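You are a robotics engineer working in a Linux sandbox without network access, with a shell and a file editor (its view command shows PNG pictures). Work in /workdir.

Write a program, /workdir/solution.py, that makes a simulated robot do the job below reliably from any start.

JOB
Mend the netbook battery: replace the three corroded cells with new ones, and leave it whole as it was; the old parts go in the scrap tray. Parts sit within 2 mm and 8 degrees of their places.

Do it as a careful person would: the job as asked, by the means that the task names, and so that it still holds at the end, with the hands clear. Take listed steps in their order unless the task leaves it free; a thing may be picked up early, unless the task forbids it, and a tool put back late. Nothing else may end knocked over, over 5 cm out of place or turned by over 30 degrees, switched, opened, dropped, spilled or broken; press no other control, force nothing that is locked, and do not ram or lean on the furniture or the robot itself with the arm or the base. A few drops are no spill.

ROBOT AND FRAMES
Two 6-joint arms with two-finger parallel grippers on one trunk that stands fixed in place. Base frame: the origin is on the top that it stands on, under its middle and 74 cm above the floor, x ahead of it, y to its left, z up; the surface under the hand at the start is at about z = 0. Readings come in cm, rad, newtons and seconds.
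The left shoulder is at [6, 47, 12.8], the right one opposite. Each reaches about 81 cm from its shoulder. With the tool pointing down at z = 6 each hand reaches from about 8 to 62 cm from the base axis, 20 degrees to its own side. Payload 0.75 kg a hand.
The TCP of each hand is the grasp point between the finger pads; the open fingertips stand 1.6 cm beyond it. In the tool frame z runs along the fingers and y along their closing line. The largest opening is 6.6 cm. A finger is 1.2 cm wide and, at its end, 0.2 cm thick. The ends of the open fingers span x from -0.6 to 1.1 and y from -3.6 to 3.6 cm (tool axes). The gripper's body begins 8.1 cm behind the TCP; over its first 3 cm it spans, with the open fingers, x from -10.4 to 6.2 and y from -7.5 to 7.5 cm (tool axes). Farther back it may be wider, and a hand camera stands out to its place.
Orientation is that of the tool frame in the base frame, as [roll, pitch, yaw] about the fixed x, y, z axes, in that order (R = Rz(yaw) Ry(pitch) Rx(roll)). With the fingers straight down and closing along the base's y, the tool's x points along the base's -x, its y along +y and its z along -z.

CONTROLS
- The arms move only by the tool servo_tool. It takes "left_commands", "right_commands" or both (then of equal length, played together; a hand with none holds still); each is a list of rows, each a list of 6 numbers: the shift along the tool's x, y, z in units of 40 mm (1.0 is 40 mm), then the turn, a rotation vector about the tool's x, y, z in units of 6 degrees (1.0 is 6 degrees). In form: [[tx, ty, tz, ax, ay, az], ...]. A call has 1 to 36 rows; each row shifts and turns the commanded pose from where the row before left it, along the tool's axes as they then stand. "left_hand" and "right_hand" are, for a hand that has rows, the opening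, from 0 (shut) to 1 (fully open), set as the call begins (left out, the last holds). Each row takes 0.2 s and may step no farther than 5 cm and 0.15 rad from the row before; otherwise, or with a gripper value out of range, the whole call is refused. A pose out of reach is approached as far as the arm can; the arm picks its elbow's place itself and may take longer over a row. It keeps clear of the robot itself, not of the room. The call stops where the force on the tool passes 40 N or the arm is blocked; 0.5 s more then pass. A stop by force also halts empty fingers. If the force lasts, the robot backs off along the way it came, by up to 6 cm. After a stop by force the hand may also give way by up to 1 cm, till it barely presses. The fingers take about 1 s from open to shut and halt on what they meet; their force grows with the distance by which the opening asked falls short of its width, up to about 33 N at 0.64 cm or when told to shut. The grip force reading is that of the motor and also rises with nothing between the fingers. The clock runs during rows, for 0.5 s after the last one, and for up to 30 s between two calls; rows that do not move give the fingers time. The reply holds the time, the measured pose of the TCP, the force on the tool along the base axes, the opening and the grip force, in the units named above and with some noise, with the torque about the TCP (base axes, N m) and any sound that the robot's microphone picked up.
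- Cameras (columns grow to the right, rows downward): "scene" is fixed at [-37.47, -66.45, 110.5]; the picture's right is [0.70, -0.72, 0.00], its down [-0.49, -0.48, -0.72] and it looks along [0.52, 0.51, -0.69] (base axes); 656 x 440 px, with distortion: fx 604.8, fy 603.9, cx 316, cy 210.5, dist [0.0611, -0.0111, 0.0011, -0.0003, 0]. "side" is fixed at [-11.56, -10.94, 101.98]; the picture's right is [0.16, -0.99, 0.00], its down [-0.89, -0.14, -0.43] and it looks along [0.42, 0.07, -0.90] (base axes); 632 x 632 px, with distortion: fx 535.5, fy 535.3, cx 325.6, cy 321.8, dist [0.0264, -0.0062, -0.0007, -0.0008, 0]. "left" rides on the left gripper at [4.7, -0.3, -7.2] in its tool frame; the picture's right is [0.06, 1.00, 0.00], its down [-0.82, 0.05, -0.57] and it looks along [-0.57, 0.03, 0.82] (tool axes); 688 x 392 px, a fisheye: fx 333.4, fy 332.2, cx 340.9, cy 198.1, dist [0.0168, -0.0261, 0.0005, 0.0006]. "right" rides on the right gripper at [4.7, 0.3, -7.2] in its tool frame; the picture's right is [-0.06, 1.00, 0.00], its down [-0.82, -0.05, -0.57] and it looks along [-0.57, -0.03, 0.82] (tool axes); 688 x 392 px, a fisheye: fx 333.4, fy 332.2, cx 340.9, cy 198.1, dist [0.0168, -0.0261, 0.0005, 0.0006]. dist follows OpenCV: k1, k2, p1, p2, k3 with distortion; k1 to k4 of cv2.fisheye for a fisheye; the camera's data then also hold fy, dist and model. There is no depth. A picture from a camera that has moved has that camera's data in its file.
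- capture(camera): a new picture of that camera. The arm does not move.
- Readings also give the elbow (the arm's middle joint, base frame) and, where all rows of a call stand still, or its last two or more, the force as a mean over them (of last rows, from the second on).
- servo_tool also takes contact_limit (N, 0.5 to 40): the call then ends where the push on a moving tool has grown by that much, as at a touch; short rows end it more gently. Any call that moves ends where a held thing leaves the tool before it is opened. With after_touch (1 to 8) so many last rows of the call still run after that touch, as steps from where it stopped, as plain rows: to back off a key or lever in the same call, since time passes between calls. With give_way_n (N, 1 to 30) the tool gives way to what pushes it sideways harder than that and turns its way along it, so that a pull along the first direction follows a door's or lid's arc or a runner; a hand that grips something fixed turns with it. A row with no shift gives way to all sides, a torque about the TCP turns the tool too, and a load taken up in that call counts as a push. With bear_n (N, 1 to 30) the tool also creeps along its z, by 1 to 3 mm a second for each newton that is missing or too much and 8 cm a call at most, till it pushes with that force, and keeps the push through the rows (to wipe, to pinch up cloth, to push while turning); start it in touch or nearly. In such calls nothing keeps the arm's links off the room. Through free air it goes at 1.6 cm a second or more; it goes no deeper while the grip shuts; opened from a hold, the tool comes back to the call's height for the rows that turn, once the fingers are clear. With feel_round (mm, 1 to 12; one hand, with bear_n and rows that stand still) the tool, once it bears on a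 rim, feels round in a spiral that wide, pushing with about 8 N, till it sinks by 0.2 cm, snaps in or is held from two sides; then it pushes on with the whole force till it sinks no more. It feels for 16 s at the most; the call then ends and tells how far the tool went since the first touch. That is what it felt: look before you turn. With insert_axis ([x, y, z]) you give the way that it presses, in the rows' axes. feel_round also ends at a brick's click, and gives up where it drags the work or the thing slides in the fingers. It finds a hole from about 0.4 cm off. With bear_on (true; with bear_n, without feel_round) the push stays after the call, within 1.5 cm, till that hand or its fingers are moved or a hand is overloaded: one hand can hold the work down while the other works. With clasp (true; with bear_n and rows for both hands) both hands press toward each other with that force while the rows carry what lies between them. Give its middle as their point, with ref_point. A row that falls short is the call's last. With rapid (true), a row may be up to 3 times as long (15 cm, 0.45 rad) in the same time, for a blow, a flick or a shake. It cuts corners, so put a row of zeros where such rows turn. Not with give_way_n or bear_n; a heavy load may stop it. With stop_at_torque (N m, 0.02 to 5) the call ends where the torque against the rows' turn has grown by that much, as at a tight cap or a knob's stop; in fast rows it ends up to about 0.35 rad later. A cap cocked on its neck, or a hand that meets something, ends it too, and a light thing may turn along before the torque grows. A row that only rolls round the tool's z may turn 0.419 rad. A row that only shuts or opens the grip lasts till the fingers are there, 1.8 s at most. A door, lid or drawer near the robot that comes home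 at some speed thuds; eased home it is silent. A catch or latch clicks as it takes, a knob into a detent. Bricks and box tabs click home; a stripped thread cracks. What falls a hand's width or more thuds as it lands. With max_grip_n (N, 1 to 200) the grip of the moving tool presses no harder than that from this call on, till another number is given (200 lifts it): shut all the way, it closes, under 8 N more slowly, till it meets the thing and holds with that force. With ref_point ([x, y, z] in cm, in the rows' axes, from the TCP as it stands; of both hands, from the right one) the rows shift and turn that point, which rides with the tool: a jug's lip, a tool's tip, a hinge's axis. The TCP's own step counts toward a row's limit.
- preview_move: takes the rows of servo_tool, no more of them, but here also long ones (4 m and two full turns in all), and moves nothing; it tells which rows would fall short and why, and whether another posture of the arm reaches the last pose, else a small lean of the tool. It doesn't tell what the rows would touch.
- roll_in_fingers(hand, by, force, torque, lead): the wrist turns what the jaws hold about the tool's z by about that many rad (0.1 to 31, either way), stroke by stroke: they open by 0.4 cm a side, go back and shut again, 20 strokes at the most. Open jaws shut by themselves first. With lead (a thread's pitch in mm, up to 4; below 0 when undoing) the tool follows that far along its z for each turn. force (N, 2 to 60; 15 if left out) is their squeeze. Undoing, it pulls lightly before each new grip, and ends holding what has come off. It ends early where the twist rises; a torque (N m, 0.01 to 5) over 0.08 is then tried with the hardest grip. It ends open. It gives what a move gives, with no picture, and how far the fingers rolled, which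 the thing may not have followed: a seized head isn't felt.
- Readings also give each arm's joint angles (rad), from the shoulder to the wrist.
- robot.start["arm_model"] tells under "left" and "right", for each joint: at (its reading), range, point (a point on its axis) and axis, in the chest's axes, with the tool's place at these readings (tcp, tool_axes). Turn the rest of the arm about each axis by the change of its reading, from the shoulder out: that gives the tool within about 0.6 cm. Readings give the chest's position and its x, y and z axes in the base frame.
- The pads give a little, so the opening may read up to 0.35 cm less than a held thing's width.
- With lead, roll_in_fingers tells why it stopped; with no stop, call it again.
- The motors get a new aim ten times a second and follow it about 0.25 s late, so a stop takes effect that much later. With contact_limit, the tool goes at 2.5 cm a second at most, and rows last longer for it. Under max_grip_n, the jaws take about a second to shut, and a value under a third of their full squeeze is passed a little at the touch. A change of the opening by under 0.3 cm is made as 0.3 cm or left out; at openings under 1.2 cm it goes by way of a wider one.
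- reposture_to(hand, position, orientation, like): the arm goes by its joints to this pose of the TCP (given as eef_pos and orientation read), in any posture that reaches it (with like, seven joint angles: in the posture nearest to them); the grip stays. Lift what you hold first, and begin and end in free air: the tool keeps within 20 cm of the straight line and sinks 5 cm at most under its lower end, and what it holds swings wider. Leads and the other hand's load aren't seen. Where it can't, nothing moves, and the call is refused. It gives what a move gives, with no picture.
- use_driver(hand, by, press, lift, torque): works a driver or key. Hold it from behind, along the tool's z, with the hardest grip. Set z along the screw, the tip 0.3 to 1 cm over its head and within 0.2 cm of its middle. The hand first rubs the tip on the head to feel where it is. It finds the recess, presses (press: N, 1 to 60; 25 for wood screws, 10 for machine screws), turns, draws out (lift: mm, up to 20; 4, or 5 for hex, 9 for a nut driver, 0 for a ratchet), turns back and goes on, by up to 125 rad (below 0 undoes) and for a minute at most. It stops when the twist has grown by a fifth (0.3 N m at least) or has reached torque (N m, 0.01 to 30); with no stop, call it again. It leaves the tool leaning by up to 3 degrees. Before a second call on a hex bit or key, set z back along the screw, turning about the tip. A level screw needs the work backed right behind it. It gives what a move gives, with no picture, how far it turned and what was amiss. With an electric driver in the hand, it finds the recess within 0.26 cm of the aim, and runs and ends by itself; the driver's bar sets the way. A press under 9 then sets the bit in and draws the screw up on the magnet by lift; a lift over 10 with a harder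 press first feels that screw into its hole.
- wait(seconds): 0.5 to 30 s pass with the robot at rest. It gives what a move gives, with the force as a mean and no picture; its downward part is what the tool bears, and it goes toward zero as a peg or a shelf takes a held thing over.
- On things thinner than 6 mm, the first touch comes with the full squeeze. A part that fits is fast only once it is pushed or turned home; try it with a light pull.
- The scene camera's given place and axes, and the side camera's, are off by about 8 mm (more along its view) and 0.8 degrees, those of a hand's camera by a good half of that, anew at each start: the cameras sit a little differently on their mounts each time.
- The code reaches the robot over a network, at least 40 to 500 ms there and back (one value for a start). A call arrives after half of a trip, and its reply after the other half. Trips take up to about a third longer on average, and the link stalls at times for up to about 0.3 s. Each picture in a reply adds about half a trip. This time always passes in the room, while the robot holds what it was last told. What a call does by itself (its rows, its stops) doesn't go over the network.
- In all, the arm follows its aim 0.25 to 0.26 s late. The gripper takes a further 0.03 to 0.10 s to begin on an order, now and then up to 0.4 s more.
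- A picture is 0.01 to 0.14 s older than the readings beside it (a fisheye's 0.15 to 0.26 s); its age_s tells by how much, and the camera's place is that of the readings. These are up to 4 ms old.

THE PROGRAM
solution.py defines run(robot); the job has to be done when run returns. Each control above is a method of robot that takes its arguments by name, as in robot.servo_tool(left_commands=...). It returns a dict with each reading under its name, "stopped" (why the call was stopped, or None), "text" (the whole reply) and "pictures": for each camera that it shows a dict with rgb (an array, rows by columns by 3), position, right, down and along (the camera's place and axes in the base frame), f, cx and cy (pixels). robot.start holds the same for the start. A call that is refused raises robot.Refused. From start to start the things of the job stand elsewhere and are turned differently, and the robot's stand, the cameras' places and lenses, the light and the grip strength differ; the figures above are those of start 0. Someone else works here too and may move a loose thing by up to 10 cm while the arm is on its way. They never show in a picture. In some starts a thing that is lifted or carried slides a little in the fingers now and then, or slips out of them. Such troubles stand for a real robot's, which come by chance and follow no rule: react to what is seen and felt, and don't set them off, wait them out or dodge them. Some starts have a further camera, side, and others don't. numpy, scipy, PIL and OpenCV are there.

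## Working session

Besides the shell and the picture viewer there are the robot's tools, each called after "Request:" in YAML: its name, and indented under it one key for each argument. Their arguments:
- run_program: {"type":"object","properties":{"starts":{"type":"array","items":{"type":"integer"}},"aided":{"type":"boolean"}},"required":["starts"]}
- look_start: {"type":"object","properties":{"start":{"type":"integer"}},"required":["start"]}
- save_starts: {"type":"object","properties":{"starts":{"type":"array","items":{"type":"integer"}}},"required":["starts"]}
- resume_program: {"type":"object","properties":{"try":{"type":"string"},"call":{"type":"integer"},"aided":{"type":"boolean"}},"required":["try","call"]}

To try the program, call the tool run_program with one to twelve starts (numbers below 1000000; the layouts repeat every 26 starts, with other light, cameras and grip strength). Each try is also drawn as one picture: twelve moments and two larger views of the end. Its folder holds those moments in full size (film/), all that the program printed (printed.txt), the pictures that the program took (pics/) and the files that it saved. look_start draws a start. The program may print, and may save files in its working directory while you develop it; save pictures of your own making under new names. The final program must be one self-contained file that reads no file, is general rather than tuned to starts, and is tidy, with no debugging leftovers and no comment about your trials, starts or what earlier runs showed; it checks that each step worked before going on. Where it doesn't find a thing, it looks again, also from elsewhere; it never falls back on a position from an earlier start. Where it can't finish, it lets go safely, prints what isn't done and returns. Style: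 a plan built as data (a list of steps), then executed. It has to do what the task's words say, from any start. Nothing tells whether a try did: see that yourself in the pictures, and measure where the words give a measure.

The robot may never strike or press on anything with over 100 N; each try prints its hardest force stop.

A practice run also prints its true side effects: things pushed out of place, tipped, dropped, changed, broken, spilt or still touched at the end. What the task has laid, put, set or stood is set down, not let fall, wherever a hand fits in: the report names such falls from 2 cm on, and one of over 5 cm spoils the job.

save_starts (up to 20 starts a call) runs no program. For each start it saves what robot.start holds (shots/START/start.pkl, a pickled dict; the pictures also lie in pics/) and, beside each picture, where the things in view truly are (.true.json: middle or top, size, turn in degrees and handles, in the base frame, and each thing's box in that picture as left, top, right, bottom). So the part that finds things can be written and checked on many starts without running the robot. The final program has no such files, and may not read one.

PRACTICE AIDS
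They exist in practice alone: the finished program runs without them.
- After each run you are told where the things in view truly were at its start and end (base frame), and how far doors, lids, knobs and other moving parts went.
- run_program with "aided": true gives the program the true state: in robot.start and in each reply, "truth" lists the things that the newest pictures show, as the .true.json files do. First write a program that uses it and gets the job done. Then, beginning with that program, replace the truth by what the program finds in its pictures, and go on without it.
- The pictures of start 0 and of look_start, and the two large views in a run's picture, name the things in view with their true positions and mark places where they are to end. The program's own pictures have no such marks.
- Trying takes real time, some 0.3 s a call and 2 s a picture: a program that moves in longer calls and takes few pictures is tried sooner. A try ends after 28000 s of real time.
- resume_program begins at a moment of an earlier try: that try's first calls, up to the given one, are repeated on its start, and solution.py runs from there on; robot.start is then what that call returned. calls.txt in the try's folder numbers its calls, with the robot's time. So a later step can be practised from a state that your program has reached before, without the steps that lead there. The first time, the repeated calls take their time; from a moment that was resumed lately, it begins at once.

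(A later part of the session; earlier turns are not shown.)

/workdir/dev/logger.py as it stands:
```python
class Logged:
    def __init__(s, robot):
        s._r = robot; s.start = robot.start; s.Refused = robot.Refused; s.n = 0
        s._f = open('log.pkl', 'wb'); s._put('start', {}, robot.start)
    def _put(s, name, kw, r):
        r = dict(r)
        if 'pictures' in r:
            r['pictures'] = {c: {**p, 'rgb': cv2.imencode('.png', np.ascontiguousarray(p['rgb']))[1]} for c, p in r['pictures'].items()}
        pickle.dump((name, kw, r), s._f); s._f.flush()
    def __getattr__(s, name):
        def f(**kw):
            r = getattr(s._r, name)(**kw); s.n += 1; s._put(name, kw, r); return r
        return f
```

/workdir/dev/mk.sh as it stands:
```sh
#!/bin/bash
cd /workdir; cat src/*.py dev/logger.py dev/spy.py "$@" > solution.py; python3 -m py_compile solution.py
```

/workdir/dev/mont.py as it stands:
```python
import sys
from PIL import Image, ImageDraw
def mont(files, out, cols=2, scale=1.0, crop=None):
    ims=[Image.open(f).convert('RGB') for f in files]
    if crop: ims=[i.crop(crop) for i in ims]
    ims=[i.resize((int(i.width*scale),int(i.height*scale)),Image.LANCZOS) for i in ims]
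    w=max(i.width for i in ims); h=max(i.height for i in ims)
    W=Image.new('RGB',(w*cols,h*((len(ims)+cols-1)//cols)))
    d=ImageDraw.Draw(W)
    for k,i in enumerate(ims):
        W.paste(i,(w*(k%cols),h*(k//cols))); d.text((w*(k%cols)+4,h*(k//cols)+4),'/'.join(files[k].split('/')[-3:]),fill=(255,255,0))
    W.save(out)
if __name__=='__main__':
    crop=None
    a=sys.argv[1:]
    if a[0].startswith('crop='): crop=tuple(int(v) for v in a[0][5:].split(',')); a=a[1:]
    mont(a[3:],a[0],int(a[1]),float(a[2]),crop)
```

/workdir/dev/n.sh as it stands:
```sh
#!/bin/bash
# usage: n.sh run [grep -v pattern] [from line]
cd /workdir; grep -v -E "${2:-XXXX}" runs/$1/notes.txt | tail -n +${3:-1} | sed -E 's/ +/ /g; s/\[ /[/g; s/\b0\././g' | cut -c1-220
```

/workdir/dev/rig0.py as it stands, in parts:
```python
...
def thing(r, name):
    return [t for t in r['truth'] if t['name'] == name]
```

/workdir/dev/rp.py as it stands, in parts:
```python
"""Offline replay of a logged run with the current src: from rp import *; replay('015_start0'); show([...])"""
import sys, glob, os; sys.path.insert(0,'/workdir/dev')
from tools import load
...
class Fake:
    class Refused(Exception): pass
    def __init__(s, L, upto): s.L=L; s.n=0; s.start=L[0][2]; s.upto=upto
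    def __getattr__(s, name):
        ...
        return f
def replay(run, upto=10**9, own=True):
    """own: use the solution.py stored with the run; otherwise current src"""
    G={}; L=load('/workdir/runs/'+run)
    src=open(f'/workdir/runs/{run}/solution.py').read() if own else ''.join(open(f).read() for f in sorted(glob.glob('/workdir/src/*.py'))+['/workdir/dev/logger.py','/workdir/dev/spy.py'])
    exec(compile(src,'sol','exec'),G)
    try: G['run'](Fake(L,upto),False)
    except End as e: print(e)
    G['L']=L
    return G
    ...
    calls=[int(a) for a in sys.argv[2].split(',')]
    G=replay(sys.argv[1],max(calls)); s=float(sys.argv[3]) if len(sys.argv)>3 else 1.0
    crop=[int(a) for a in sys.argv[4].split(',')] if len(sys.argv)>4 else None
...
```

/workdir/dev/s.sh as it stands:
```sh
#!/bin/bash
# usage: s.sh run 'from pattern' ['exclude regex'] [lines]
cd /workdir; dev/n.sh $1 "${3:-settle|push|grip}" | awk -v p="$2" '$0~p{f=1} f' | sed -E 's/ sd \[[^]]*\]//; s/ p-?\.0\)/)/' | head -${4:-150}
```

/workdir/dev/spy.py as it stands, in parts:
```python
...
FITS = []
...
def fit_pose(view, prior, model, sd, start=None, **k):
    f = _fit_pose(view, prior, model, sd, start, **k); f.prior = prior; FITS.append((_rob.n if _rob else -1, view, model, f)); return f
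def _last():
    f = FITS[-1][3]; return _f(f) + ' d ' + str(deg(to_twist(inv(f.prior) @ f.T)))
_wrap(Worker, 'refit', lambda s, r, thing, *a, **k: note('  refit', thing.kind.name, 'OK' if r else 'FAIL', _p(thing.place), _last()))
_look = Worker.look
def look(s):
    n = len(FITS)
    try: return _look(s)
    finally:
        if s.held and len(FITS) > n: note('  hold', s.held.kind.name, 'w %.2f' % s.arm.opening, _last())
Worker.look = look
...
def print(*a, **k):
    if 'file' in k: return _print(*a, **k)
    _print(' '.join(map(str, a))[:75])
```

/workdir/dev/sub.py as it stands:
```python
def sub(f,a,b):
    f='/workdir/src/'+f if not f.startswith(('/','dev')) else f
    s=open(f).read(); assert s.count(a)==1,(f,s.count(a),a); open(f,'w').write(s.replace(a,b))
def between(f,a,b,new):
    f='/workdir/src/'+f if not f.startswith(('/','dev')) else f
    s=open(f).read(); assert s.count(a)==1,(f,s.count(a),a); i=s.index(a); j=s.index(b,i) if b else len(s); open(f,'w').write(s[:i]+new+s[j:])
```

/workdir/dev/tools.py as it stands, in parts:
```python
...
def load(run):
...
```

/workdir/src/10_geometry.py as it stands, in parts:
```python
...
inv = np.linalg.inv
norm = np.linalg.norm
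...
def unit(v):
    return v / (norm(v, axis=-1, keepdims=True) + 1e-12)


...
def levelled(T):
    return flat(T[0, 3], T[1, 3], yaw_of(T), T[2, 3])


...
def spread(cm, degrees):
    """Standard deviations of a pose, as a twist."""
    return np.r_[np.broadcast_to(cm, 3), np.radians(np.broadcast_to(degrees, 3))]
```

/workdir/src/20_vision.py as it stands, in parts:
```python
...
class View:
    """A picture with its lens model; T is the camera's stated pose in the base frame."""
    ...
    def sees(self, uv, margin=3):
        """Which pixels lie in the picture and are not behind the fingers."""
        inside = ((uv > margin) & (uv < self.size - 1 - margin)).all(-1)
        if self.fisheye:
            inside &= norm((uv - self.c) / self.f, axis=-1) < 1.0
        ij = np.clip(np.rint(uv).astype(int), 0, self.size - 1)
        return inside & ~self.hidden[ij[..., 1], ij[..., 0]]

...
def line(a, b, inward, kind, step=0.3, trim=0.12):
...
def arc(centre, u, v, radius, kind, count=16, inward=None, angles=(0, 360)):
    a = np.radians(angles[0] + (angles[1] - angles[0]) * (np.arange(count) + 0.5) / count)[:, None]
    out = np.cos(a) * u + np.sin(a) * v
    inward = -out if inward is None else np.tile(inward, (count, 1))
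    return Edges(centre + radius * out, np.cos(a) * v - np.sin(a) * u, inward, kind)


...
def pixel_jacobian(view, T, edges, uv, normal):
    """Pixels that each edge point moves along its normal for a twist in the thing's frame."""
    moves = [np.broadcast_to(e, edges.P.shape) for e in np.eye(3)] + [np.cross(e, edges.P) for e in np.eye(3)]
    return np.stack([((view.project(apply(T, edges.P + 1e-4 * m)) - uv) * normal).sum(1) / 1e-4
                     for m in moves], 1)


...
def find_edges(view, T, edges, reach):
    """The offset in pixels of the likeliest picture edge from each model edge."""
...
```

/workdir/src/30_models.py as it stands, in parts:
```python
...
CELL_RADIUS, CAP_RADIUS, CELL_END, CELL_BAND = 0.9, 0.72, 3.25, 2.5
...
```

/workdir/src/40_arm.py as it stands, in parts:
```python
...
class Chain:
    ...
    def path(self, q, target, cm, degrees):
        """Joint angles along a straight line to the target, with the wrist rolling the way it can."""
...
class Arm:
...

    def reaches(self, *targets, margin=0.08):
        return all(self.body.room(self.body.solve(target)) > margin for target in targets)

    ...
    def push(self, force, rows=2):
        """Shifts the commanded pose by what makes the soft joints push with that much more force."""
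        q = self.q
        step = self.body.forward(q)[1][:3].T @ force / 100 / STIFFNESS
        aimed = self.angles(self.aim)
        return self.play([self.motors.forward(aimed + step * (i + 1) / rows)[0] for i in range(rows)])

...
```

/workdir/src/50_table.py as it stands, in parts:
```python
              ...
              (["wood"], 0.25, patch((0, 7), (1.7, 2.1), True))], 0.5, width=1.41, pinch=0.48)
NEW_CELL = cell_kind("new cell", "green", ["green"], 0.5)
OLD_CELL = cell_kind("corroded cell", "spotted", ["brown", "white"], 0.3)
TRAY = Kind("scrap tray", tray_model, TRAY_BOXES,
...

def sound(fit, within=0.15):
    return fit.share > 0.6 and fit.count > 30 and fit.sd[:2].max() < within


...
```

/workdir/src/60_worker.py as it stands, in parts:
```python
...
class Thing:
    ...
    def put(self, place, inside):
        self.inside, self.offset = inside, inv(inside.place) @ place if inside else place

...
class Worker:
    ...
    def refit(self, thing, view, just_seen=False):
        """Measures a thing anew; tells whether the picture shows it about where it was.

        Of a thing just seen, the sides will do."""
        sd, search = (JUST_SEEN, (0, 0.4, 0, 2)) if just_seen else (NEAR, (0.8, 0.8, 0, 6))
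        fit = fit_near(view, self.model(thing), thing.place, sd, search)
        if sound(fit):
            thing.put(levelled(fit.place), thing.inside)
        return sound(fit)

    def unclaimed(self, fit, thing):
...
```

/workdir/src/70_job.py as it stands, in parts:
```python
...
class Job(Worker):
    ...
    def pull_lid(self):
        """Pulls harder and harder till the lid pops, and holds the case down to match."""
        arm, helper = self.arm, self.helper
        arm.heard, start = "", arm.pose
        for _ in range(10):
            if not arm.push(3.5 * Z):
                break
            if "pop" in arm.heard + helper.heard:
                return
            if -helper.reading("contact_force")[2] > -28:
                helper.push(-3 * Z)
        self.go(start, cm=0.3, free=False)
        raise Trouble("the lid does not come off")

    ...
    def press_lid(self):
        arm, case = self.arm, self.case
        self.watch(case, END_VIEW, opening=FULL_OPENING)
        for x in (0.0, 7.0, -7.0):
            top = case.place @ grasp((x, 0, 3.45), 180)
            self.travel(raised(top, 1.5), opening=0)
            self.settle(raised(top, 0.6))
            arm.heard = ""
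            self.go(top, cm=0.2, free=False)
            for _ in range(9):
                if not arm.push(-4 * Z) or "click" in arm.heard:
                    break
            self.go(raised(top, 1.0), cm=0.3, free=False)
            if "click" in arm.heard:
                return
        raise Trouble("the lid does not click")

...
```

```bash
cd /workdir; dev/s.sh 024_start0 'lay new cell 1' 'settle|grip' 16;echo ...; dev/s.sh 024_start0 'put the board back' 'XXX' 75;  python3 - <<'E'
import sys; sys.path.insert(0,'dev')
from tools import load
L=load('runs/024_start0')
for i,(n,kw,r) in enumerate(L):
    for l in r.get('text','').splitlines():
        if 'heard' in l: print(i,l)
E
```

```text
[172] STEP lay new cell 1 in, red end to plus t 277
[174] refit case OK (25.75 18.35 .03 y-89.0 p0.0) sh .99 iv .90 n 264 d [-.09 -.01 -.06 -.02 -.02 -.06]
[176] refit new cell OK (17.55 20.40 .75 y-58.2 p0.0) sh .96 iv 1.00 n 101 d [.12 .07 -.13 . .1 .15]
[180] refit new cell OK (17.56 20.42 .81 y-58.3 p0.0) sh .91 iv 1.00 n 98 d [-.01 .02 .06 -. .02 -.06]
[185] hold new cell w 1.68 sh .78 iv .73 n 67 d [-.09 .01 .08 -. 1.02 .04]
[187] hold new cell w 1.68 sh .75 iv .73 n 66 d [. . -. . -.1 . ]
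[187] refit case OK (25.78 18.32 .03 y-89.0 p0.0) sh 1.00 iv .30 n 99 d [.02 .03 -. .01 .02 -. ]
[190] hold new cell w 1.68 sh .78 iv .73 n 65 d [-.02 -.01 .04 . .43 . ]
[190] refit case FAIL (25.78 18.32 .03 y-89.0 p0.0) sh 1.00 iv .08 n 25 d [. -.02 .02 . -.02 -. ]
[190] TROUBLE the case is not where it was ['fit_cell:1503', 'seat:1242']
[193] hold new cell w 1.68 sh .82 iv .73 n 69 d [.01 .01 -.02 . -.23 . ]
[196] hold new cell w 1.68 sh .80 iv .73 n 67 d [.02 . -.01 . .74 -.01]
[196] lower True (32.00 16.00 .90 y-89.1 p0.0) [.24 .17 .02 .73]
[199] refit new cell OK (32.33 15.70 .77 y-89.0 p0.0) sh .96 iv 1.00 n 101 d [.15 .16 -.12 . .09 .2 ]
[199] STEP lay new cell 1 in, red end to plus t 317
[201] refit case OK (25.76 18.32 .02 y-89.0 p0.0) sh 1.00 iv .90 n 267 d [. -.02 -.01 . .03 .01]
...
[298] STEP put the board back t 474
[300] refit case OK (25.73 18.50 -.00 y-88.6 p0.0) sh .99 iv .84 n 168 d [-.11 -. -.08 .01 -.05 -.04]
[302] refit board OK (17.01 5.91 .02 y-108.8 p0.0) sh 1.00 iv .85 n 181 d [-.02 -. -.02 .04 . -.01]
[304] settle l z 1.45 [-.1 -.09 .01 -.14]
[305] refit board OK (17.02 5.92 .02 y-108.8 p0.0) sh .99 iv .84 n 177 d [-.01 .01 . -.02 .07 .01]
[306] settle l z 1.25 [.06 .13 . -.17]
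[308] grip (0,) 1.28
[310] hold board w 1.28 sh .99 iv .63 n 133 d [-.04 -.01 -.04 -.04 .13 -.01]
[312] hold board w 1.28 sh .97 iv .63 n 132 d [-. -. -. -.01 .13 -.01]
[312] refit case OK (25.78 18.51 -.01 y-88.7 p0.0) sh .90 iv .23 n 43 d [-.01 .05 -.01 .01 .02 -.08]
[314] settle l z 3.86 [-.05 .09 -.1 .17]
[315] hold board w 1.28 sh .88 iv .63 n 121 d [-. -. .01 -.06 .28 .06]
[315] refit case OK (25.73 18.51 .02 y-88.6 p0.0) sh .96 iv .34 n 59 d [. -.05 .03 -. -.04 .13]
[316] settle l z 3.69 [-.03 .04 -.07 .26]
[321] lineup [-.06 .05 -.32 .23 .61 -.14]
[322] sink dz .14 [-. -.02 .16 -.15 .28 .01] [-.8 .7 2.3]
[324] hold board w 1.28 sh .82 iv .63 n 117 d [-.01 -. . -.07 .44 .05]
[324] lower True (25.73 18.51 2.12 y-88.6 p0.0) [.06 .15 .1 .09]
[325] grip (1.96,) 1.98
[328] refit case OK (25.63 18.51 .02 y-88.7 p0.0) sh 1.00 iv .65 n 118 d [-. -.1 . -.01 -.01 -.1 ]
[328] seated [.02 .04 .14 .23] sh .82 iv .90 n 167
[328] STEP put the lid on t 515
[330] refit case OK (25.64 18.55 .00 y-88.7 p0.0) sh .98 iv .85 n 169 d [-.04 .01 -.02 -.02 .03 -.03]
[332] refit lid OK (38.02 12.98 -.03 y-108.7 p0.0) sh 1.00 iv .84 n 229 d [-.01 -.01 -.06 .02 -.07 -.06]
[334] settle l z 2.92 [.04 -.02 .08 .14]
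[335] refit lid OK (38.03 13.00 .00 y-108.7 p0.0) sh 1.00 iv .84 n 231 d [-.03 . .04 . .06 .03]
[336] settle l z 2.75 [-.02 .11 -.1 -.1 ]
[338] grip (0,) 3.48
[340] hold lid w 3.48 sh 1.00 iv .66 n 182 d [-.07 -.01 -.06 .03 .24 .04]
[342] hold lid w 3.48 sh .82 iv .66 n 155 d [. .01 .01 .13 . -.03]
[342] refit case OK (25.64 18.56 .02 y-88.7 p0.0) sh .91 iv .25 n 48 d [-.01 -. .02 .01 .01 -.01]
[345] settle l z 3.63 [-.02 .04 -.04 -.11]
[346] hold lid w 3.48 sh 1.00 iv .66 n 182 d [-. -. -. -.02 -.01 .03]
[347] settle l z 2.84 [.04 -.06 -.06 -.19]
[357] lineup [-.09 . -.09 .43 .51 -.04]
[358] sink dz -.01 [-.11 .04 .32 .27 .32 -.13] [-1.8 1.4 3.7]
[360] hold lid w 3.48 sh 1.00 iv .66 n 181 d [. -. .01 -.01 .03 .01]
[360] lower True (25.64 18.56 .92 y-88.7 p0.0) [.06 .04 .13 .12]
[361] grip (4.15,) 4.18
[362] STEP press the lid till it clicks t 564
[364] refit battery OK (25.58 18.52 .07 y-88.7 p0.0) sh .95 iv .91 n 304 d [.04 -.06 .05 .18 .18 .04]
[367] settle l z 4.12 [.03 -.03 -.09 -.26]
[369] push l -4.0 tip [25.52 18.57 3.55] [-2.6 2.6 5.4] True
[370] push l -4.0 tip [25.52 18.57 3.53] [.8 -1.2 14.5] True
[371] push l -4.0 tip [25.51 18.6 3.42] [1.2 -2. 14.4] heard: snap True
[372] push l -4.0 tip [25.5 18.61 3.42] [-1.4 1.8 19.3] heard: snap True
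[373] push l -4.0 tip [25.5 18.61 3.41] [-1.4 1.1 24. ] heard: snap True
[374] push l -4.0 tip [25.5 18.61 3.41] [-1.4 1.9 26.9] heard: snap True
[375] push l -4.0 tip [25.5 18.62 3.41] [.6 -1.6 33.2] heard: snap True
[376] push l -4.0 tip [25.5 18.62 3.4 ] [-.7 .6 38.4] heard: snap True
[377] STOP left stopped in row 2 (left hand): the force on the tool passed its limit at 42 N (the readings are from after the stop); the commanded pose is now the measured one []
[377] push l -4.0 tip [25.48 18.59 3.43] [2.1 -1. 1.5] heard: snap False
[382] settle l z 4.12 [.03 .05 -.16 .36]
[384] push l -4.0 tip [25.74 11.51 3.42] [. 2.5 10. ] True
[385] push l -4.0 tip [25.75 11.5 3.42] [1.8 -2.5 14. ] True
[386] push l -4.0 tip [25.75 11.51 3.42] [-1.6 1.8 15.9] True
[387] push l -4.0 tip [25.75 11.51 3.41] [.6 -.2 22.7] True
[388] push l -4.0 tip [25.76 11.51 3.41] [1.3 -.8 26.4] True
[389] push l -4.0 tip [25.76 11.51 3.4 ] [4.1 -7. 33.8] True
[390] push l -4.0 tip [25.75 11.52 3.4 ] [1.4 -1.9 33.9] True
[391] push l -4.0 tip [25.75 11.52 3.4 ] [1.3 -1.8 38.1] True
[392] STOP left stopped in row 2 (left hand): the force on the tool passed its limit at 42 N (the readings are from after the stop); the commanded pose is now the measured one []
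[392] push l -4.0 tip [25.74 11.51 3.43] [1.3 -1.3 1.2] False
[395] settle l z 4.12 [.02 .02 .05 -.15]
[397] push l -4.0 tip [25.41 25.54 3.45] [-2.8 2.7 6.5] True
[398] push l -4.0 tip [25.41 25.55 3.44] [-.4 -1.3 9.6] True
[399] push l -4.0 tip [25.41 25.55 3.44] [.5 -1.9 13.9] True
[400] push l -4.0 tip [25.41 25.56 3.44] [2.5 -3.8 20.6] True
[401] push l -4.0 tip [25.42 25.56 3.43] [2. -1.9 28.1] True
[402] push l -4.0 tip [25.42 25.56 3.43] [3.2 -3.1 28.7] True
[403] push l -4.0 tip [25.42 25.57 3.43] [1.1 -4.1 32.6] True
[404] push l -4.0 tip [25.41 25.57 3.42] [2.2 -2.5 37. ] True
[405] STOP left stopped in row 2 (left hand): the force on the tool passed its limit at 41 N (the readings are from after the stop); the commanded pose is now the measured one []
[405] push l -4.0 tip [25.41 25.56 3.45] [2.5 -1.8 2.5] False
[406] TROUBLE the lid does not click ['press_lid:1549']
56 heard: pop
371 heard: snap
```

```bash
cd /workdir; cat > dev/e.py <<'E'
import sys; sys.path.insert(0,'/workdir/dev')
from sub import *
sub('50_table.py','''def sound(fit, within=0.15):
    return fit.share > 0.6 and fit.count > 30 and fit.sd[:2].max() < within''','''def sound(fit, within=0.15, count=30):
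    return fit.share > 0.6 and fit.count > count and fit.sd[:2].max() < within''')
sub('60_worker.py','''        if sound(fit):
            thing.put(levelled(fit.place), thing.inside)
        return sound(fit)
''','''        found = sound(fit, count=10 if just_seen else 30)
        if found:
            thing.put(levelled(fit.place), thing.inside)
        return found
''')
sub('70_job.py','''if not arm.push(-4 * Z) or "click" in arm.heard:''','''if not arm.push(-4 * Z) or arm.has_heard("click", "snap"):''')
sub('70_job.py','''            if "click" in arm.heard:''','''            if arm.has_heard("click", "snap"):''')
sub('70_job.py','''if "pop" in arm.heard + helper.heard:''','''if arm.has_heard("pop") or helper.has_heard("pop"):''')
sub('40_arm.py','''    def reaches(self''','''    def has_heard(self, *sounds):
        return any(sound in self.heard for sound in sounds)

    def reaches(self''')
E
python3 dev/e.py; dev/mk.sh
```

```text
(no output)
```

Request:
run_program:
  starts: [105,106,107,108,109,110]
  aided: true

```text
start 105: the program ran to its end; ended at 45 s after 29 calls; force stops 0; side effects: none; picture: runs/025_start105/film.png
truly, at the start (base frame, cm): green cell middle [25.7, 35.4, 0.9], turned -139.0 degrees; green cell middle [27.4, 20.0, 0.9], turned 59.0 degrees; green cell middle [11.5, 28.5, 0.9], turned 61.0 degrees; battery lid middle [20.6, 18.0, 2.2], turned -90.0 degrees; scrap tray top [23.5, -10.0, 0.4], turned -59.0 degrees; cell rest middle [25.4, 43.0, 0.7], turned -82.0 degrees; battery case middle [20.6, 18.0, 1.4], turned -90.0 degrees; battery leaflet middle [49.1, 15.0, 13.3], turned -95.0 degrees; scrap tray middle [23.5, -10.0, 1.2], turned -59.0 degrees
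truly, at the end (base frame, cm): green cell middle [25.7, 35.4, 0.9], turned -139.0 degrees; green cell middle [27.4, 20.0, 0.9], turned 59.0 degrees; green cell middle [11.5, 28.5, 0.9], turned 61.0 degrees; battery lid middle [20.6, 18.0, 2.2], turned -90.0 degrees; scrap tray top [23.5, -10.0, 0.4], turned -59.0 degrees; battery case middle [20.6, 18.0, 1.4], turned -90.0 degrees; scrap tray middle [23.5, -10.0, 1.2], turned -59.0 degrees; battery leaflet middle [49.1, 15.0, 13.3], turned -95.0 degrees; cell rest middle [25.4, 43.0, 0.7], turned -82.0 degrees
take the lid off: a pose is out of reach
take the lid off: a pose is out of reach
take the lid off: a pose is out of reach
Not done: take the lid off; lift the board out; put corroded cell 1 in the

start 106: the program ran to its end; ended at 809 s after 329 calls; force stops 0; side effects: none; picture: runs/025_start106/film.png
truly, at the start (base frame, cm): green cell middle [37.5, 20.9, 0.9], turned -126.0 degrees; green cell middle [18.3, 18.5, 0.9], turned -30.0 degrees; green cell middle [22.1, 26.7, 0.9], turned 52.0 degrees; battery lid middle [30.6, 18.0, 2.2], turned -90.0 degrees; scrap tray top [21.7, -6.1, 0.4], turned -67.0 degrees; cell rest middle [32.6, 41.5, 0.7], turned -90.0 degrees; battery case middle [30.6, 18.0, 1.4], turned -90.0 degrees; battery leaflet middle [53.7, 9.4, 13.3], turned -95.0 degrees
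truly, at the end (base frame, cm): protection board middle [25.3, 14.6, 0.5], turned -90.0 degrees; green cell middle [31.4, 11.1, 1.2], turned -89.0 degrees; green cell middle [18.3, 18.5, 0.9], turned -30.0 degrees; green cell middle [31.3, 17.9, 1.2], turned -89.0 degrees; battery lid middle [11.1, 14.6, 1.3], turned -69.0 degrees; corroded cell middle [21.3, -6.5, 1.3], turned -66.0 degrees; corroded cell middle [23.7, -5.1, 1.3], turned -67.0 degrees; corroded cell middle [18.8, -7.8, 1.3], turned -68.0 degrees; scrap tray top [21.8, -6.2, 0.4], turned -67.0 degrees; battery case middle [31.4, 17.9, 1.4], turned -89.0 degrees; scrap tray middle [21.8, -6.2, 1.2], turned -67.0 degrees; battery leaflet middle [53.7, 9.4, 13.3], turned -95.0 degrees; cell rest middle [32.6, 41.5, 0.7], turned -90.0 degrees
lay new cell 3 in, red end to plus: the new cell cannot be measured
lay new cell 3 in, red end to plus: the new cell cannot be measured
lay new cell 3 in, red end to plus: the new cell cannot be measured
Not done: lay new cell 3 in, red end to plus; put the board back; put the l

start 107: the program did not end by itself; ended at 400 s after 278 calls; force stops 0; side effects: pack strip is still touched; picture: runs/025_start107/film.png
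truly, at the start (base frame, cm): green cell middle [46.9, 29.2, 0.9], turned -38.0 degrees; green cell middle [41.7, 18.3, 0.9], turned 72.0 degrees; green cell middle [45.9, 39.7, 0.9], turned -109.0 degrees; battery lid middle [35.6, 23.0, 2.2], turned -90.0 degrees; scrap tray top [28.4, -4.4, 0.4], turned -110.0 degrees; cell rest middle [37.6, 46.5, 0.7], turned -90.0 degrees; battery case middle [35.6, 23.0, 1.4], turned -90.0 degrees; battery leaflet middle [63.6, 22.0, 13.3], turned -83.0 degrees
truly, at the end (base frame, cm): protection board middle [23.1, 22.8, 4.4], turned -89.0 degrees; green cell middle [35.9, 22.9, 1.2], turned -90.0 degrees; green cell middle [35.9, 16.1, 1.2], turned -90.0 degrees; green cell middle [35.9, 29.9, 1.2], turned -90.0 degrees; battery lid middle [29.0, 21.5, 1.3], turned -90.0 degrees; corroded cell middle [27.9, -4.3, 1.3], turned -109.0 degrees; corroded cell middle [31.2, -5.6, 1.3], turned -110.0 degrees; corroded cell middle [25.2, -3.4, 1.3], turned -110.0 degrees; scrap tray top [28.4, -4.4, 0.4], turned -110.0 degrees; battery case middle [35.9, 23.0, 1.4], turned -90.0 degrees; cell rest middle [37.6, 46.5, 0.7], turned -90.0 degrees; scrap tray middle [28.4, -4.4, 1.2], turned -110.0 degrees; battery leaflet middle [63.6, 22.0, 13.3], turned -83.0 degrees

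start 108: the program ran to its end; ended at 575 s after 368 calls; force stops 0; side effects: none; picture: runs/025_start108/film.png
truly, at the start (base frame, cm): green cell middle [45.8, 49.3, 0.9], turned -174.0 degrees; green cell middle [40.0, 17.9, 0.9], turned -104.0 degrees; green cell middle [23.1, 29.2, 0.9], turned -69.0 degrees; battery lid middle [30.6, 18.0, 2.2], turned -90.0 degrees; scrap tray top [29.9, -6.2, 0.4], turned -67.0 degrees; cell rest middle [32.6, 41.5, 0.7], turned -90.0 degrees; battery case middle [30.6, 18.0, 1.4], turned -90.0 degrees; battery leaflet middle [57.9, 13.1, 13.3], turned -94.0 degrees
truly, at the end (base frame, cm): green cell middle [30.8, 24.7, 1.2], turned -89.0 degrees; green cell middle [31.2, 10.8, 1.2], turned -88.0 degrees; green cell middle [31.0, 17.8, 1.2], turned -89.0 degrees; battery lid middle [31.0, 17.8, 2.2], turned -89.0 degrees; corroded cell middle [29.9, -7.4, 1.3], turned -67.0 degrees; corroded cell middle [27.1, -7.5, 1.3], turned -67.0 degrees; corroded cell middle [33.1, -5.5, 1.3], turned -68.0 degrees; scrap tray top [29.9, -6.2, 0.4], turned -67.0 degrees; battery case middle [31.0, 17.8, 1.4], turned -89.0 degrees; cell rest middle [32.6, 41.5, 0.7], turned -90.0 degrees; scrap tray middle [29.9, -6.2, 1.2], turned -67.0 degrees; battery leaflet middle [57.9, 13.1, 13.3], turned -94.0 degrees
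lay new cell 3 in, red end to plus: the new cell cannot be measured
The battery is mended.

start 109: the program ran to its end; ended at 496 s after 249 calls; force stops 0; side effects: none; picture: runs/025_start109/film.png
truly, at the start (base frame, cm): green cell middle [37.9, 22.6, 0.9], turned -83.0 degrees; green cell middle [24.4, 5.8, 0.9], turned 118.0 degrees; green cell middle [10.1, 23.6, 0.9], turned 30.0 degrees; battery lid middle [30.6, 18.0, 2.2], turned -90.0 degrees; scrap tray top [29.7, -7.5, 0.4], turned -59.0 degrees; scrap tray middle [29.7, -7.5, 1.2], turned -59.0 degrees; cell rest middle [32.6, 41.5, 0.7], turned -90.0 degrees; battery case middle [30.6, 18.0, 1.4], turned -90.0 degrees; battery leaflet middle [59.8, 8.8, 13.3], turned -89.0 degrees
truly, at the end (base frame, cm): protection board middle [38.7, 7.4, 0.5], turned -90.0 degrees; green cell middle [37.9, 22.6, 0.9], turned -83.0 degrees; green cell middle [24.4, 5.8, 0.9], turned 118.0 degrees; green cell middle [10.1, 23.6, 0.9], turned 30.0 degrees; battery lid middle [21.8, 23.4, 1.3], turned -89.0 degrees; corroded cell middle [28.7, -8.3, 1.3], turned -58.0 degrees; corroded cell middle [32.2, -6.7, 1.3], turned -58.0 degrees; corroded cell middle [26.4, -9.8, 1.3], turned -59.0 degrees; scrap tray top [29.7, -7.5, 0.4], turned -59.0 degrees; scrap tray middle [29.7, -7.5, 1.2], turned -59.0 degrees; battery case middle [30.2, 17.8, 1.4], turned -90.0 degrees; battery leaflet middle [59.8, 8.8, 13.3], turned -89.0 degrees
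lay new cell 1 in, red end to plus: the new cell cannot be measured
lay new cell 1 in, red end to plus: the new cell cannot be measured
lay new cell 1 in, red end to plus: the new cell cannot be measured
Not done: lay new cell 1 in, red end to plus; lay new cell 2 in, red end to

start 110: the program ran to its end; ended at 524 s after 351 calls; force stops 0; side effects: none; picture: runs/025_start110/film.png
truly, at the start (base frame, cm): green cell middle [38.3, 28.7, 0.9], turned 94.0 degrees; green cell middle [19.1, 25.5, 0.9], turned -96.0 degrees; green cell middle [9.6, 32.4, 0.9], turned -112.0 degrees; battery lid middle [30.6, 18.0, 2.2], turned -90.0 degrees; scrap tray top [19.0, 3.5, 0.4], turned -96.0 degrees; cell rest middle [32.6, 41.5, 0.7], turned -90.0 degrees; battery case middle [30.6, 18.0, 1.4], turned -90.0 degrees
truly, at the end (base frame, cm): green cell middle [30.3, 18.0, 1.2], turned -88.0 degrees; green cell middle [30.5, 11.1, 1.2], turned -88.0 degrees; green cell middle [29.9, 24.9, 1.2], turned -88.0 degrees; battery lid middle [30.2, 18.0, 2.2], turned -88.0 degrees; corroded cell middle [17.9, 3.7, 1.3], turned 84.0 degrees; corroded cell middle [22.7, 3.2, 1.3], turned 83.0 degrees; corroded cell middle [15.4, 4.1, 1.3], turned 83.0 degrees; scrap tray top [19.0, 3.5, 0.4], turned -96.0 degrees; battery case middle [30.2, 18.0, 1.4], turned -88.0 degrees; cell rest middle [32.6, 41.5, 0.7], turned -90.0 degrees; scrap tray middle [19.0, 3.5, 1.2], turned -96.0 degrees; battery leaflet middle [53.1, 6.0, 13.3], turned -85.0 degrees
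The battery is mended.
```

```bash
cd /workdir; cat runs/025_start107/printed.txt | tail; tail -3 runs/025_start107/calls.txt; dev/n.sh 025_start107 | tail -4; free -m; df -h . | tail -1; du -sh runs; echo; dev/n.sh 025_start105 | head -22; dev/s.sh 025_start106 'new cell 3' | head -14;  dev/s.sh 025_start108 'new cell 3' | head -14; dev/s.sh 025_start109 'new cell 1' | head -14
```

```text
276 397.8 s servo_tool
277 399.8 s servo_tool
278 399.9 s capture
[272] settle l z 1.53 [-.04 .14 -.08 .15]
[273] refit board OK (22.06 23.10 .08 y-88.8 p0.0) sh 1.00 iv .82 n 173 sd [.01 . .03] d [-.03 -.01 -.02 .01 .09 -.03]
[274] settle l z 1.31 [-.02 -.03 .06 -.15]
[276] grip (0,) 1.3
               total        used        free      shared  buff/cache   available
Mem:            3984         343        3412          13         450        3641
Swap:              0           0           0
/dev/vda        252G  2.7G   79G   4% /
1.2G	runs

[0] STEP look over the table t 0
[15] camera left [.52 .5 .72 .88 .94 .98 .95] [.24 .07 .53 -.31 .57 -.07]
[23] calibrate left 8 (20.34 17.69 .00 y-90.6 p0.0) chi .54
[23] STEP take the lid off t 36
[25] refit battery OK (20.34 17.74 -.00 y-90.6 p0.0) sh 1.00 iv .94 n 306 sd [.02 .02 .02] d [-.06 . -. -.04 .08 -.02]
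[25] TROUBLE a pose is out of reach ['take_lid_off:1395', 'travel:1054', 'go:1021', 'move:646', 'path:555']
[25] STEP take the lid off t 42
[27] refit battery OK (20.32 17.75 .02 y-90.6 p0.0) sh 1.00 iv .94 n 306 sd [.02 .02 .02] d [-. -.02 .02 -.02 .05 -. ]
[27] TROUBLE a pose is out of reach ['take_lid_off:1395', 'travel:1054', 'go:1021', 'move:646', 'path:555']
[27] STEP take the lid off t 43
[29] refit battery OK (20.36 17.71 -.02 y-90.6 p0.0) sh 1.00 iv .94 n 307 sd [.02 .02 .03] d [.04 .03 -.05 -.03 .04 -. ]
[29] TROUBLE a pose is out of reach ['take_lid_off:1395', 'travel:1054', 'go:1021', 'move:646', 'path:555']
[233] STEP lay new cell 3 in, red end to plus t 465
[235] refit case OK (31.41 18.13 .09 y-89.0 p0.0) sh .98 iv .90 n 197 d [-.07 -.02 -.02 -. -.09 -.03]
[238] refit new cell FAIL (18.25 18.54 .88 y-29.5 p0.0) sh .44 iv 1.00 n 84 d [-.05 .18 -.02 . .01 -.05]
[241] recognise new cell True (18.25 18.68 .88 y-29.5 p0.0)
[244] refit new cell FAIL (18.25 18.68 .88 y-29.5 p0.0) sh .50 iv 1.00 n 86 d [.01 .07 -.04 . .01 -.09]
[247] recognise new cell True (18.25 18.67 .88 y-29.4 p0.0)
[250] refit new cell FAIL (18.25 18.67 .88 y-29.4 p0.0) sh .53 iv 1.00 n 87 d [.01 .08 -.03 . .01 -.18]
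[253] recognise new cell True (18.22 18.67 .88 y-29.5 p0.0)
[256] refit new cell FAIL (18.22 18.67 .88 y-29.5 p0.0) sh .47 iv 1.00 n 85 d [.02 .08 -.04 . . -.04]
[259] recognise new cell True (18.23 18.67 .88 y-29.5 p0.0)
[262] refit new cell FAIL (18.23 18.67 .88 y-29.5 p0.0) sh .47 iv 1.00 n 85 d [.01 .09 -.02 . .01 -.09]
[265] recognise new cell True (18.24 18.68 .88 y-29.5 p0.0)
[265] TROUBLE the new cell cannot be measured ['fit_cell:1506', 'take:1186', 'watch:1150']
[265] STEP lay new cell 3 in, red end to plus t 579
[232] STEP lay new cell 3 in, red end to plus t 354
[234] refit case OK (31.30 18.50 .02 y-87.7 p0.0) sh .99 iv .89 n 186 d [-.02 .01 -.05 -.01 -.11 -.03]
[236] refit new cell FAIL (45.81 50.41 .89 y-171.9 p0.0) sh .50 iv .88 n 79 d [.03 .22 -.17 . -.06 -1.3 ]
[238] recognise new cell True (45.85 50.15 .88 y-173.1 p0.0)
[240] refit new cell FAIL (45.85 50.15 .88 y-173.1 p0.0) sh .52 iv .89 n 81 d [.05 -.03 -.14 . -.04 -.13]
[242] recognise new cell True (45.85 50.13 .88 y-173.2 p0.0)
[244] refit new cell FAIL (45.85 50.13 .88 y-173.2 p0.0) sh .50 iv .88 n 80 d [.03 -.06 -.18 . -.06 .01]
[246] recognise new cell True (45.82 50.14 .88 y-173.3 p0.0)
[248] refit new cell FAIL (45.82 50.14 .88 y-173.3 p0.0) sh .54 iv .90 n 82 d [-. -.02 -.18 . -.07 .15]
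[250] recognise new cell True (45.86 50.15 .88 y-173.2 p0.0)
[252] refit new cell FAIL (45.86 50.15 .88 y-173.2 p0.0) sh .57 iv .92 n 84 d [.03 -.03 -.18 . -.06 .05]
[254] recognise new cell True (45.84 50.13 .88 y-173.3 p0.0)
[254] TROUBLE the new cell cannot be measured ['fit_cell:1506', 'take:1186', 'watch:1150']
[254] STEP lay new cell 3 in, red end to plus t 395
[183] STEP lay new cell 1 in, red end to plus t 310
[185] refit case OK (30.39 18.08 .07 y-89.3 p0.0) sh .97 iv 1.00 n 293 d [-.12 -.01 -.05 -. -.07 .02]
[187] refit new cell FAIL (24.75 5.85 .88 y118.8 p0.0) sh .50 iv 1.00 n 86 d [.04 -.04 -.06 . -.01 -.03]
[189] recognise new cell True (24.79 5.94 .88 y118.6 p0.0)
[191] refit new cell FAIL (24.79 5.94 .88 y118.6 p0.0) sh .42 iv 1.00 n 83 d [-.03 .01 -.05 -. -.02 .16]
[193] recognise new cell True (24.77 5.95 .88 y118.6 p0.0)
[195] refit new cell FAIL (24.77 5.95 .88 y118.6 p0.0) sh .42 iv 1.00 n 83 d [-.01 -.01 -.09 -. -.04 .19]
[197] recognise new cell True (24.80 5.92 .88 y118.7 p0.0)
[199] refit new cell FAIL (24.80 5.92 .88 y118.7 p0.0) sh .36 iv 1.00 n 81 d [.02 .02 -.07 -. -.03 .04]
[201] recognise new cell True (24.79 5.94 .88 y118.7 p0.0)
[203] refit new cell FAIL (24.79 5.94 .88 y118.7 p0.0) sh .44 iv 1.00 n 84 d [-.01 .01 -.08 . -.04 -.04]
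[205] recognise new cell True (24.79 5.95 .88 y118.8 p0.0)
[205] TROUBLE the new cell cannot be measured ['fit_cell:1506', 'take:1186', 'watch:1150']
[205] STEP lay new cell 1 in, red end to plus t 370
```

```bash
cd /workdir; cat > dev/e.py <<'E'
import sys; sys.path.insert(0,'/workdir/dev')
from sub import *
sub('../dev/spy.py','''FITS.append((_rob.n if _rob else -1, view, model, f)); return f''','''FITS.append((_rob.n if _rob else -1, view, model, f))
    if isinstance(_rob, Logged): del FITS[:-12]
    elif _rob is not None: FITS[:] = [x for x in FITS if x[0] in _rob.keep or x[0] > _rob.n - 6]
    return f''')
sub('../dev/spy.py','''    n = len(FITS)
    try: return _look(s)
    finally:
        if s.held and len(FITS) > n:''','''    try: return _look(s)
    finally:
        if s.held and FITS and FITS[-1][0] == _rob.n:''')
sub('../dev/rp.py','def __init__(s, L, upto): s.L=L;','def __init__(s, L, upto, keep): s.keep=keep; s.L=L;')
sub('../dev/rp.py','def replay(run, upto=10**9, own=True):','def replay(run, upto=10**9, own=True, keep=()):')
sub('../dev/rp.py','Fake(L,upto)','Fake(L,upto,keep)')
sub('../dev/rp.py','replay(sys.argv[1],max(calls))','replay(sys.argv[1],max(calls),keep=calls)')
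E
python3 dev/e.py; for a in "025_start106 238 a1" "025_start108 236 a2" "025_start109 187 a3"; do set -- $a; python3 dev/rp.py $1 $2 2 230,60,460,300 >/dev/null; cp view/a.png view/$3.png; done; python3 dev/mont.py view/a.png 3 1 view/a1.png view/a2.png view/a3.png
```

```text
(no output)
```

View /workdir/view/a.png

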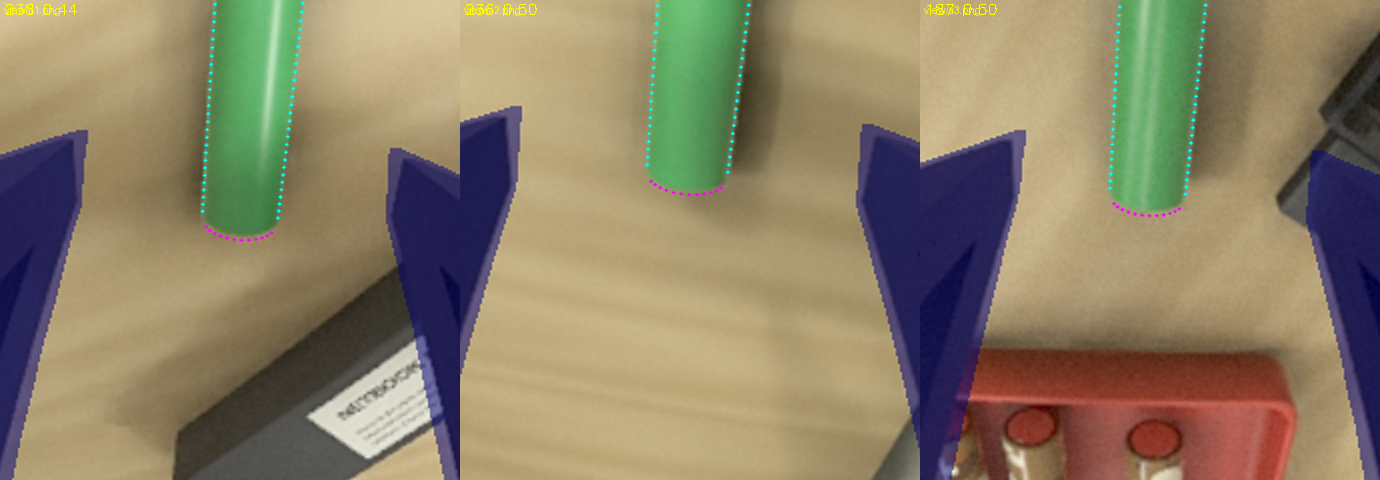

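```bash
cd /workdir; sed -n 60,100p dev/lib.py; cat > dev/harvest.py <<'E'
"""Stores the fits of a run's replay as (call, view fields, kind name, T, prior, held) for offline tests."""
from rp import *
import pickle, numpy as np, os
class All:
    def __contains__(s,x): return True
os.makedirs('/workdir/data',exist_ok=True)
for run in sys.argv[1:]:
    G=replay(run,keep=All()); out=[]; 
    names={G[k].model:k for k in ('NEW_CELL','OLD_CELL','LID','BOARD','TRAY','PACK')}
    for c,v,model,f in G['FITS']:
        k=names.get(model)
        if k is None or f.count<25: continue
        d={a:getattr(v,a) for a in ('size','f','c','k','fisheye','T')}; d['rgb']=np.clip(v.rgb,0,255).astype(np.uint8); d['hidden']=np.packbits(v.hidden)
        if k in('NEW_CELL','OLD_CELL') and np.linalg.norm(f.T[:3,3])<22: out.append((c,d,k,f.T,f.prior,f.share))
    pickle.dump(out,open(f'/workdir/data/{run}.pkl','wb')); print(run,len(out))
E
python3 dev/harvest.py 024_start0 025_start106 025_start107 025_start108 025_start109 025_start110 | grep start
```

```text
    print('sd',np.sqrt(np.diag(inv(H))))
    return x
def hand_views(run,start=None,side='left'):
    """views with calibrated mount; v.tool = reading pose, v.mount"""
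    L=load(run); st=L[0][2] if start is None else pickle.load(open(f'shots/{start}/start.pkl','rb'))
    v0=View(st['pictures'][side]); v0.balance(); stated=inv(tool(st,side))@v0.T
    m,share=fit_mount(v0,stated)
    V=views(run,side)
    for v in V:
        v.mount=m; v.tool=v.T@inv(stated); v.T=v.tool@m; v.hidden=finger_mask(v,m,v.r[side+'_opening']); v.q=np.array(v.r[side+'_joint angles'])[[0,1,3,4,5,6]]; v.start=st
    return V
def bal(v): v.balance(); return v
024_start0 38
025_start106 38
025_start107 30
025_start108 35
025_start109 24
025_start110 30
```

```bash
cd /workdir; cat >> dev/lib.py <<'E'
def harvested(kind, runs=None):
    out=[]
    for f in sorted(glob.glob('/workdir/data/*.pkl')):
        run=f.split('/')[-1][:-4]
        if runs and run not in runs: continue
        seen=set()
        for c,d,k,T,prior,share in pickle.load(open(f,'rb')):
            if k!=kind or c in seen: continue
            seen.add(c); v=View.__new__(View); v.__dict__.update(d); v.rgb=v.raw=d['rgb'].astype(np.float32)
            v.hidden=np.unpackbits(d['hidden'])[:v.size.prod()].reshape(v.size[::-1])>0; v.name=f'{run}:{c}'
            out.append((v,T,prior,share))
    return out
E
cat > dev/t.py <<'E'
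from lib import *
H=harvested('NEW_CELL'); print(len(H))
def make(x):
    R,rear,band,front,Rr,Rf=x
    def model(eye):
        up = unit(eye * (0, 1, 1)); across = np.cross(up, X)
        limb = np.degrees(np.arccos(min(R / norm(eye[1:]), 0.9)))
        near_half, far_half = (20 - limb, limb - 20), (limb + 20, 340 - limb)
        edges = arc(band * X, up, across, R, "red", 12, X, near_half)
        edges += arc(-rear * X, up, across, CAP_RADIUS if eye[0] < -CELL_END - 1 else Rr, "green", 12, X, near_half)
        edges += arc(front * X, up, across, Rf, "red", 12, -X, far_half if eye[0] > CELL_END else near_half)
        for angle in np.radians((-limb, limb)):
            out = np.cos(angle) * up + np.sin(angle) * across
            ends = [x * X + R * out for x in (-CELL_END, CELL_BAND, CELL_END)]
            edges += line(ends[0], ends[1], -out, "green", 0.2) + line(ends[1], ends[2], -out, "red", 0.15)
        return edges
    return model
x0=[.9,3.25,2.5,3.25,.88,.88]
# per view: residuals by part with a free fit on limbs + band only
for v,T,prior,share in H[::2]:
    m=make(x0); f=fit_pose(v,T,lambda e:m(e)[np.r_[0:12,36:len(m(e))]],spread(0.5,(0.3,0.3,3)),reaches=(4,3,3))
    e=m(inv(f.T)[:3,3]); uv,n,off,ok=find_edges(v,f.T,e,6); ok&=v.sees(uv); J=pixel_jacobian(v,f.T,e,uv,n)
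    r=[np.median((off/J[:,0])[i:i+12][ok[i:i+12]]) if ok[i:i+12].any() else np.nan for i in (0,12,24)]
    print(v.name,'eye x %.1f d %.1f'%(inv(f.T)[0,3],norm(inv(f.T)[1:3,3])),'z %.2f'%(v.T@f.T)[2,3],np.round(r,2))
E
python3 dev/t.py
```

```text
141
024_start0:176 eye x -4.2 d 13.9 z 0.89 [-0.    0.08 -0.02]
024_start0:185 eye x -4.2 d 8.0 z 5.05 [-0.   -0.   -0.02]
024_start0:190 eye x -4.2 d 8.0 z 4.32 [-0.  0.  0.]
024_start0:196 eye x -4.3 d 8.0 z 0.94 [-0.    0.01 -0.01]
024_start0:203 eye x 4.3 d 13.9 z 0.83 [-0.    0.12 -0.03]
024_start0:212 eye x 4.4 d 7.7 z 4.94 [ 0.    0.09 -0.03]
024_start0:218 eye x 4.4 d 7.9 z 4.39 [-0.   -0.03  0.  ]
024_start0:235 eye x 7.2 d 14.1 z 1.28 [-0.    0.01 -0.28]
024_start0:242 eye x 4.0 d 10.0 z 0.84 [-0.    0.08 -0.01]
024_start0:249 eye x 4.2 d 7.9 z 6.06 [-0.    0.07 -0.03]
024_start0:263 eye x 4.3 d 7.9 z 1.46 [-0.   -0.03 -0.1 ]
024_start0:271 eye x 1.0 d 15.0 z 0.72 [-0.    0.02  0.03]
024_start0:280 eye x 1.4 d 8.9 z 4.99 [-0.    0.04 -0.  ]
024_start0:285 eye x 1.4 d 8.9 z 4.48 [-0.    0.01  0.01]
024_start0:298 eye x 7.2 d 13.7 z 1.37 [-0.    0.    0.17]
025_start106:181 eye x -1.2 d 10.9 z 0.92 [-0.    0.09  0.  ]
025_start106:188 eye x -1.2 d 9.0 z 5.81 [0.   0.09 0.  ]
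025_start106:200 eye x -1.5 d 9.0 z 1.69 [0.   0.06 0.04]
025_start106:208 eye x 4.5 d 14.1 z 0.74 [-0.    0.06 -0.04]
025_start106:217 eye x 4.6 d 7.9 z 5.21 [-0.    0.04 -0.01]
025_start106:222 eye x 4.6 d 7.9 z 4.49 [ 0.    0.03 -0.01]
025_start106:233 eye x 6.9 d 14.3 z 1.23 [0.   0.02 0.1 ]
025_start106:244 eye x 4.4 d 13.9 z 0.86 [-0.    0.14 -0.05]
025_start106:256 eye x 4.5 d 14.0 z 0.86 [-0.    0.15 -0.07]
025_start106:270 eye x 4.2 d 14.1 z 0.86 [-0.    0.13 -0.05]
025_start106:282 eye x 4.5 d 14.0 z 0.85 [-0.    0.15 -0.07]
025_start106:294 eye x 4.4 d 14.1 z 0.85 [-0.    0.14 -0.06]
025_start106:308 eye x 4.4 d 14.2 z 0.86 [-0.    0.14 -0.06]
025_start106:320 eye x 4.4 d 13.9 z 0.86 [-0.    0.13 -0.06]
025_start107:177 eye x 4.1 d 13.8 z 0.71 [-0.    0.04 -0.04]
025_start107:185 eye x 4.2 d 7.4 z 4.94 [ 0.    0.04 -0.02]
025_start107:191 eye x 4.2 d 7.3 z 4.32 [-0.    0.05 -0.02]
025_start107:205 eye x 6.6 d 13.7 z 1.31 [-0.    0.02 -0.26]
025_start107:211 eye x 1.0 d 10.3 z 0.95 [-0.    0.11  0.  ]
025_start107:218 eye x 1.5 d 8.5 z 6.02 [-0.  0. -0.]
025_start107:228 eye x 1.6 d 8.4 z 1.45 [-0.    0.05 -0.08]
025_start107:236 eye x -1.2 d 14.4 z 0.80 [-0.    0.07  0.  ]
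025_start107:246 eye x -1.1 d 8.7 z 5.17 [0.   0.11 0.01]
025_start107:252 eye x -1.0 d 8.7 z 4.53 [0.   0.12 0.02]
025_start107:265 eye x 7.0 d 13.7 z 1.40 [-0.    0.01  0.23]
025_start108:181 eye x 3.7 d 9.0 z 0.93 [-0.    0.16 -0.03]
025_start108:188 eye x 4.0 d 7.1 z 5.78 [-0.    0.07 -0.03]
025_start108:200 eye x 4.0 d 7.2 z 1.48 [-0.    0.01 -0.11]
025_start108:208 eye x 3.8 d 13.4 z 0.80 [-0.    0.08  0.  ]
025_start108:218 eye x 3.8 d 7.0 z 5.00 [ 0.    0.06 -0.02]
025_start108:223 eye x 3.8 d 7.1 z 4.19 [ 0.   -0.03 -0.  ]
025_start108:232 eye x 6.4 d 13.5 z 1.17 [0.   0.01 0.04]
025_start108:240 eye x 3.6 d 13.4 z 0.71 [0.   0.1  0.02]
025_start108:248 eye x 3.7 d 13.3 z 0.68 [-0.    0.09  0.02]
025_start108:258 eye x 3.8 d 13.2 z 0.75 [-0.    0.11 -0.  ]
025_start108:267 eye x 4.0 d 7.1 z 4.72 [-0.    0.07 -0.03]
025_start108:272 eye x 4.0 d 7.1 z 4.36 [-0.    0.07 -0.01]
025_start108:290 eye x 6.4 d 13.3 z 1.23 [-0.   -0.    0.12]
025_start109:191 eye x 4.6 d 14.4 z 0.85 [ 0.    0.13 -0.1 ]
025_start109:199 eye x 4.6 d 14.6 z 0.81 [-0.    0.11 -0.1 ]
025_start109:209 eye x 4.5 d 14.6 z 0.82 [-0.    0.11 -0.09]
025_start109:217 eye x 4.7 d 14.6 z 0.82 [-0.    0.12 -0.1 ]
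025_start109:225 eye x 4.4 d 14.6 z 0.83 [-0.    0.12 -0.07]
025_start109:235 eye x 4.4 d 14.7 z 0.84 [-0.    0.11 -0.09]
025_start109:243 eye x 4.6 d 14.6 z 0.83 [-0.    0.11 -0.09]
025_start110:180 eye x 4.2 d 13.9 z 0.89 [-0.    0.1  -0.02]
025_start110:189 eye x 4.5 d 7.6 z 5.07 [-0.    0.04 -0.02]
025_start110:194 eye x 4.5 d 7.6 z 4.33 [ 0.   -0.01  0.  ]
025_start110:211 eye x 7.0 d 14.1 z 1.20 [-0.    0.   -0.29]
025_start110:217 eye x -1.5 d 10.7 z 0.79 [ 0.    0.08 -0.01]
025_start110:226 eye x -1.6 d 8.9 z 5.74 [0.   0.05 0.02]
025_start110:238 eye x -1.9 d 8.9 z 1.23 [0.   0.06 0.06]
025_start110:246 eye x -1.4 d 14.5 z 0.87 [-0.    0.04  0.01]
025_start110:254 eye x -1.7 d 8.9 z 5.20 [0.   0.05 0.01]
025_start110:259 eye x -1.6 d 8.9 z 4.44 [0.   0.06 0.02]
025_start110:277 eye x 7.1 d 14.1 z 1.14 [-0.   -0.01  0.02]
```

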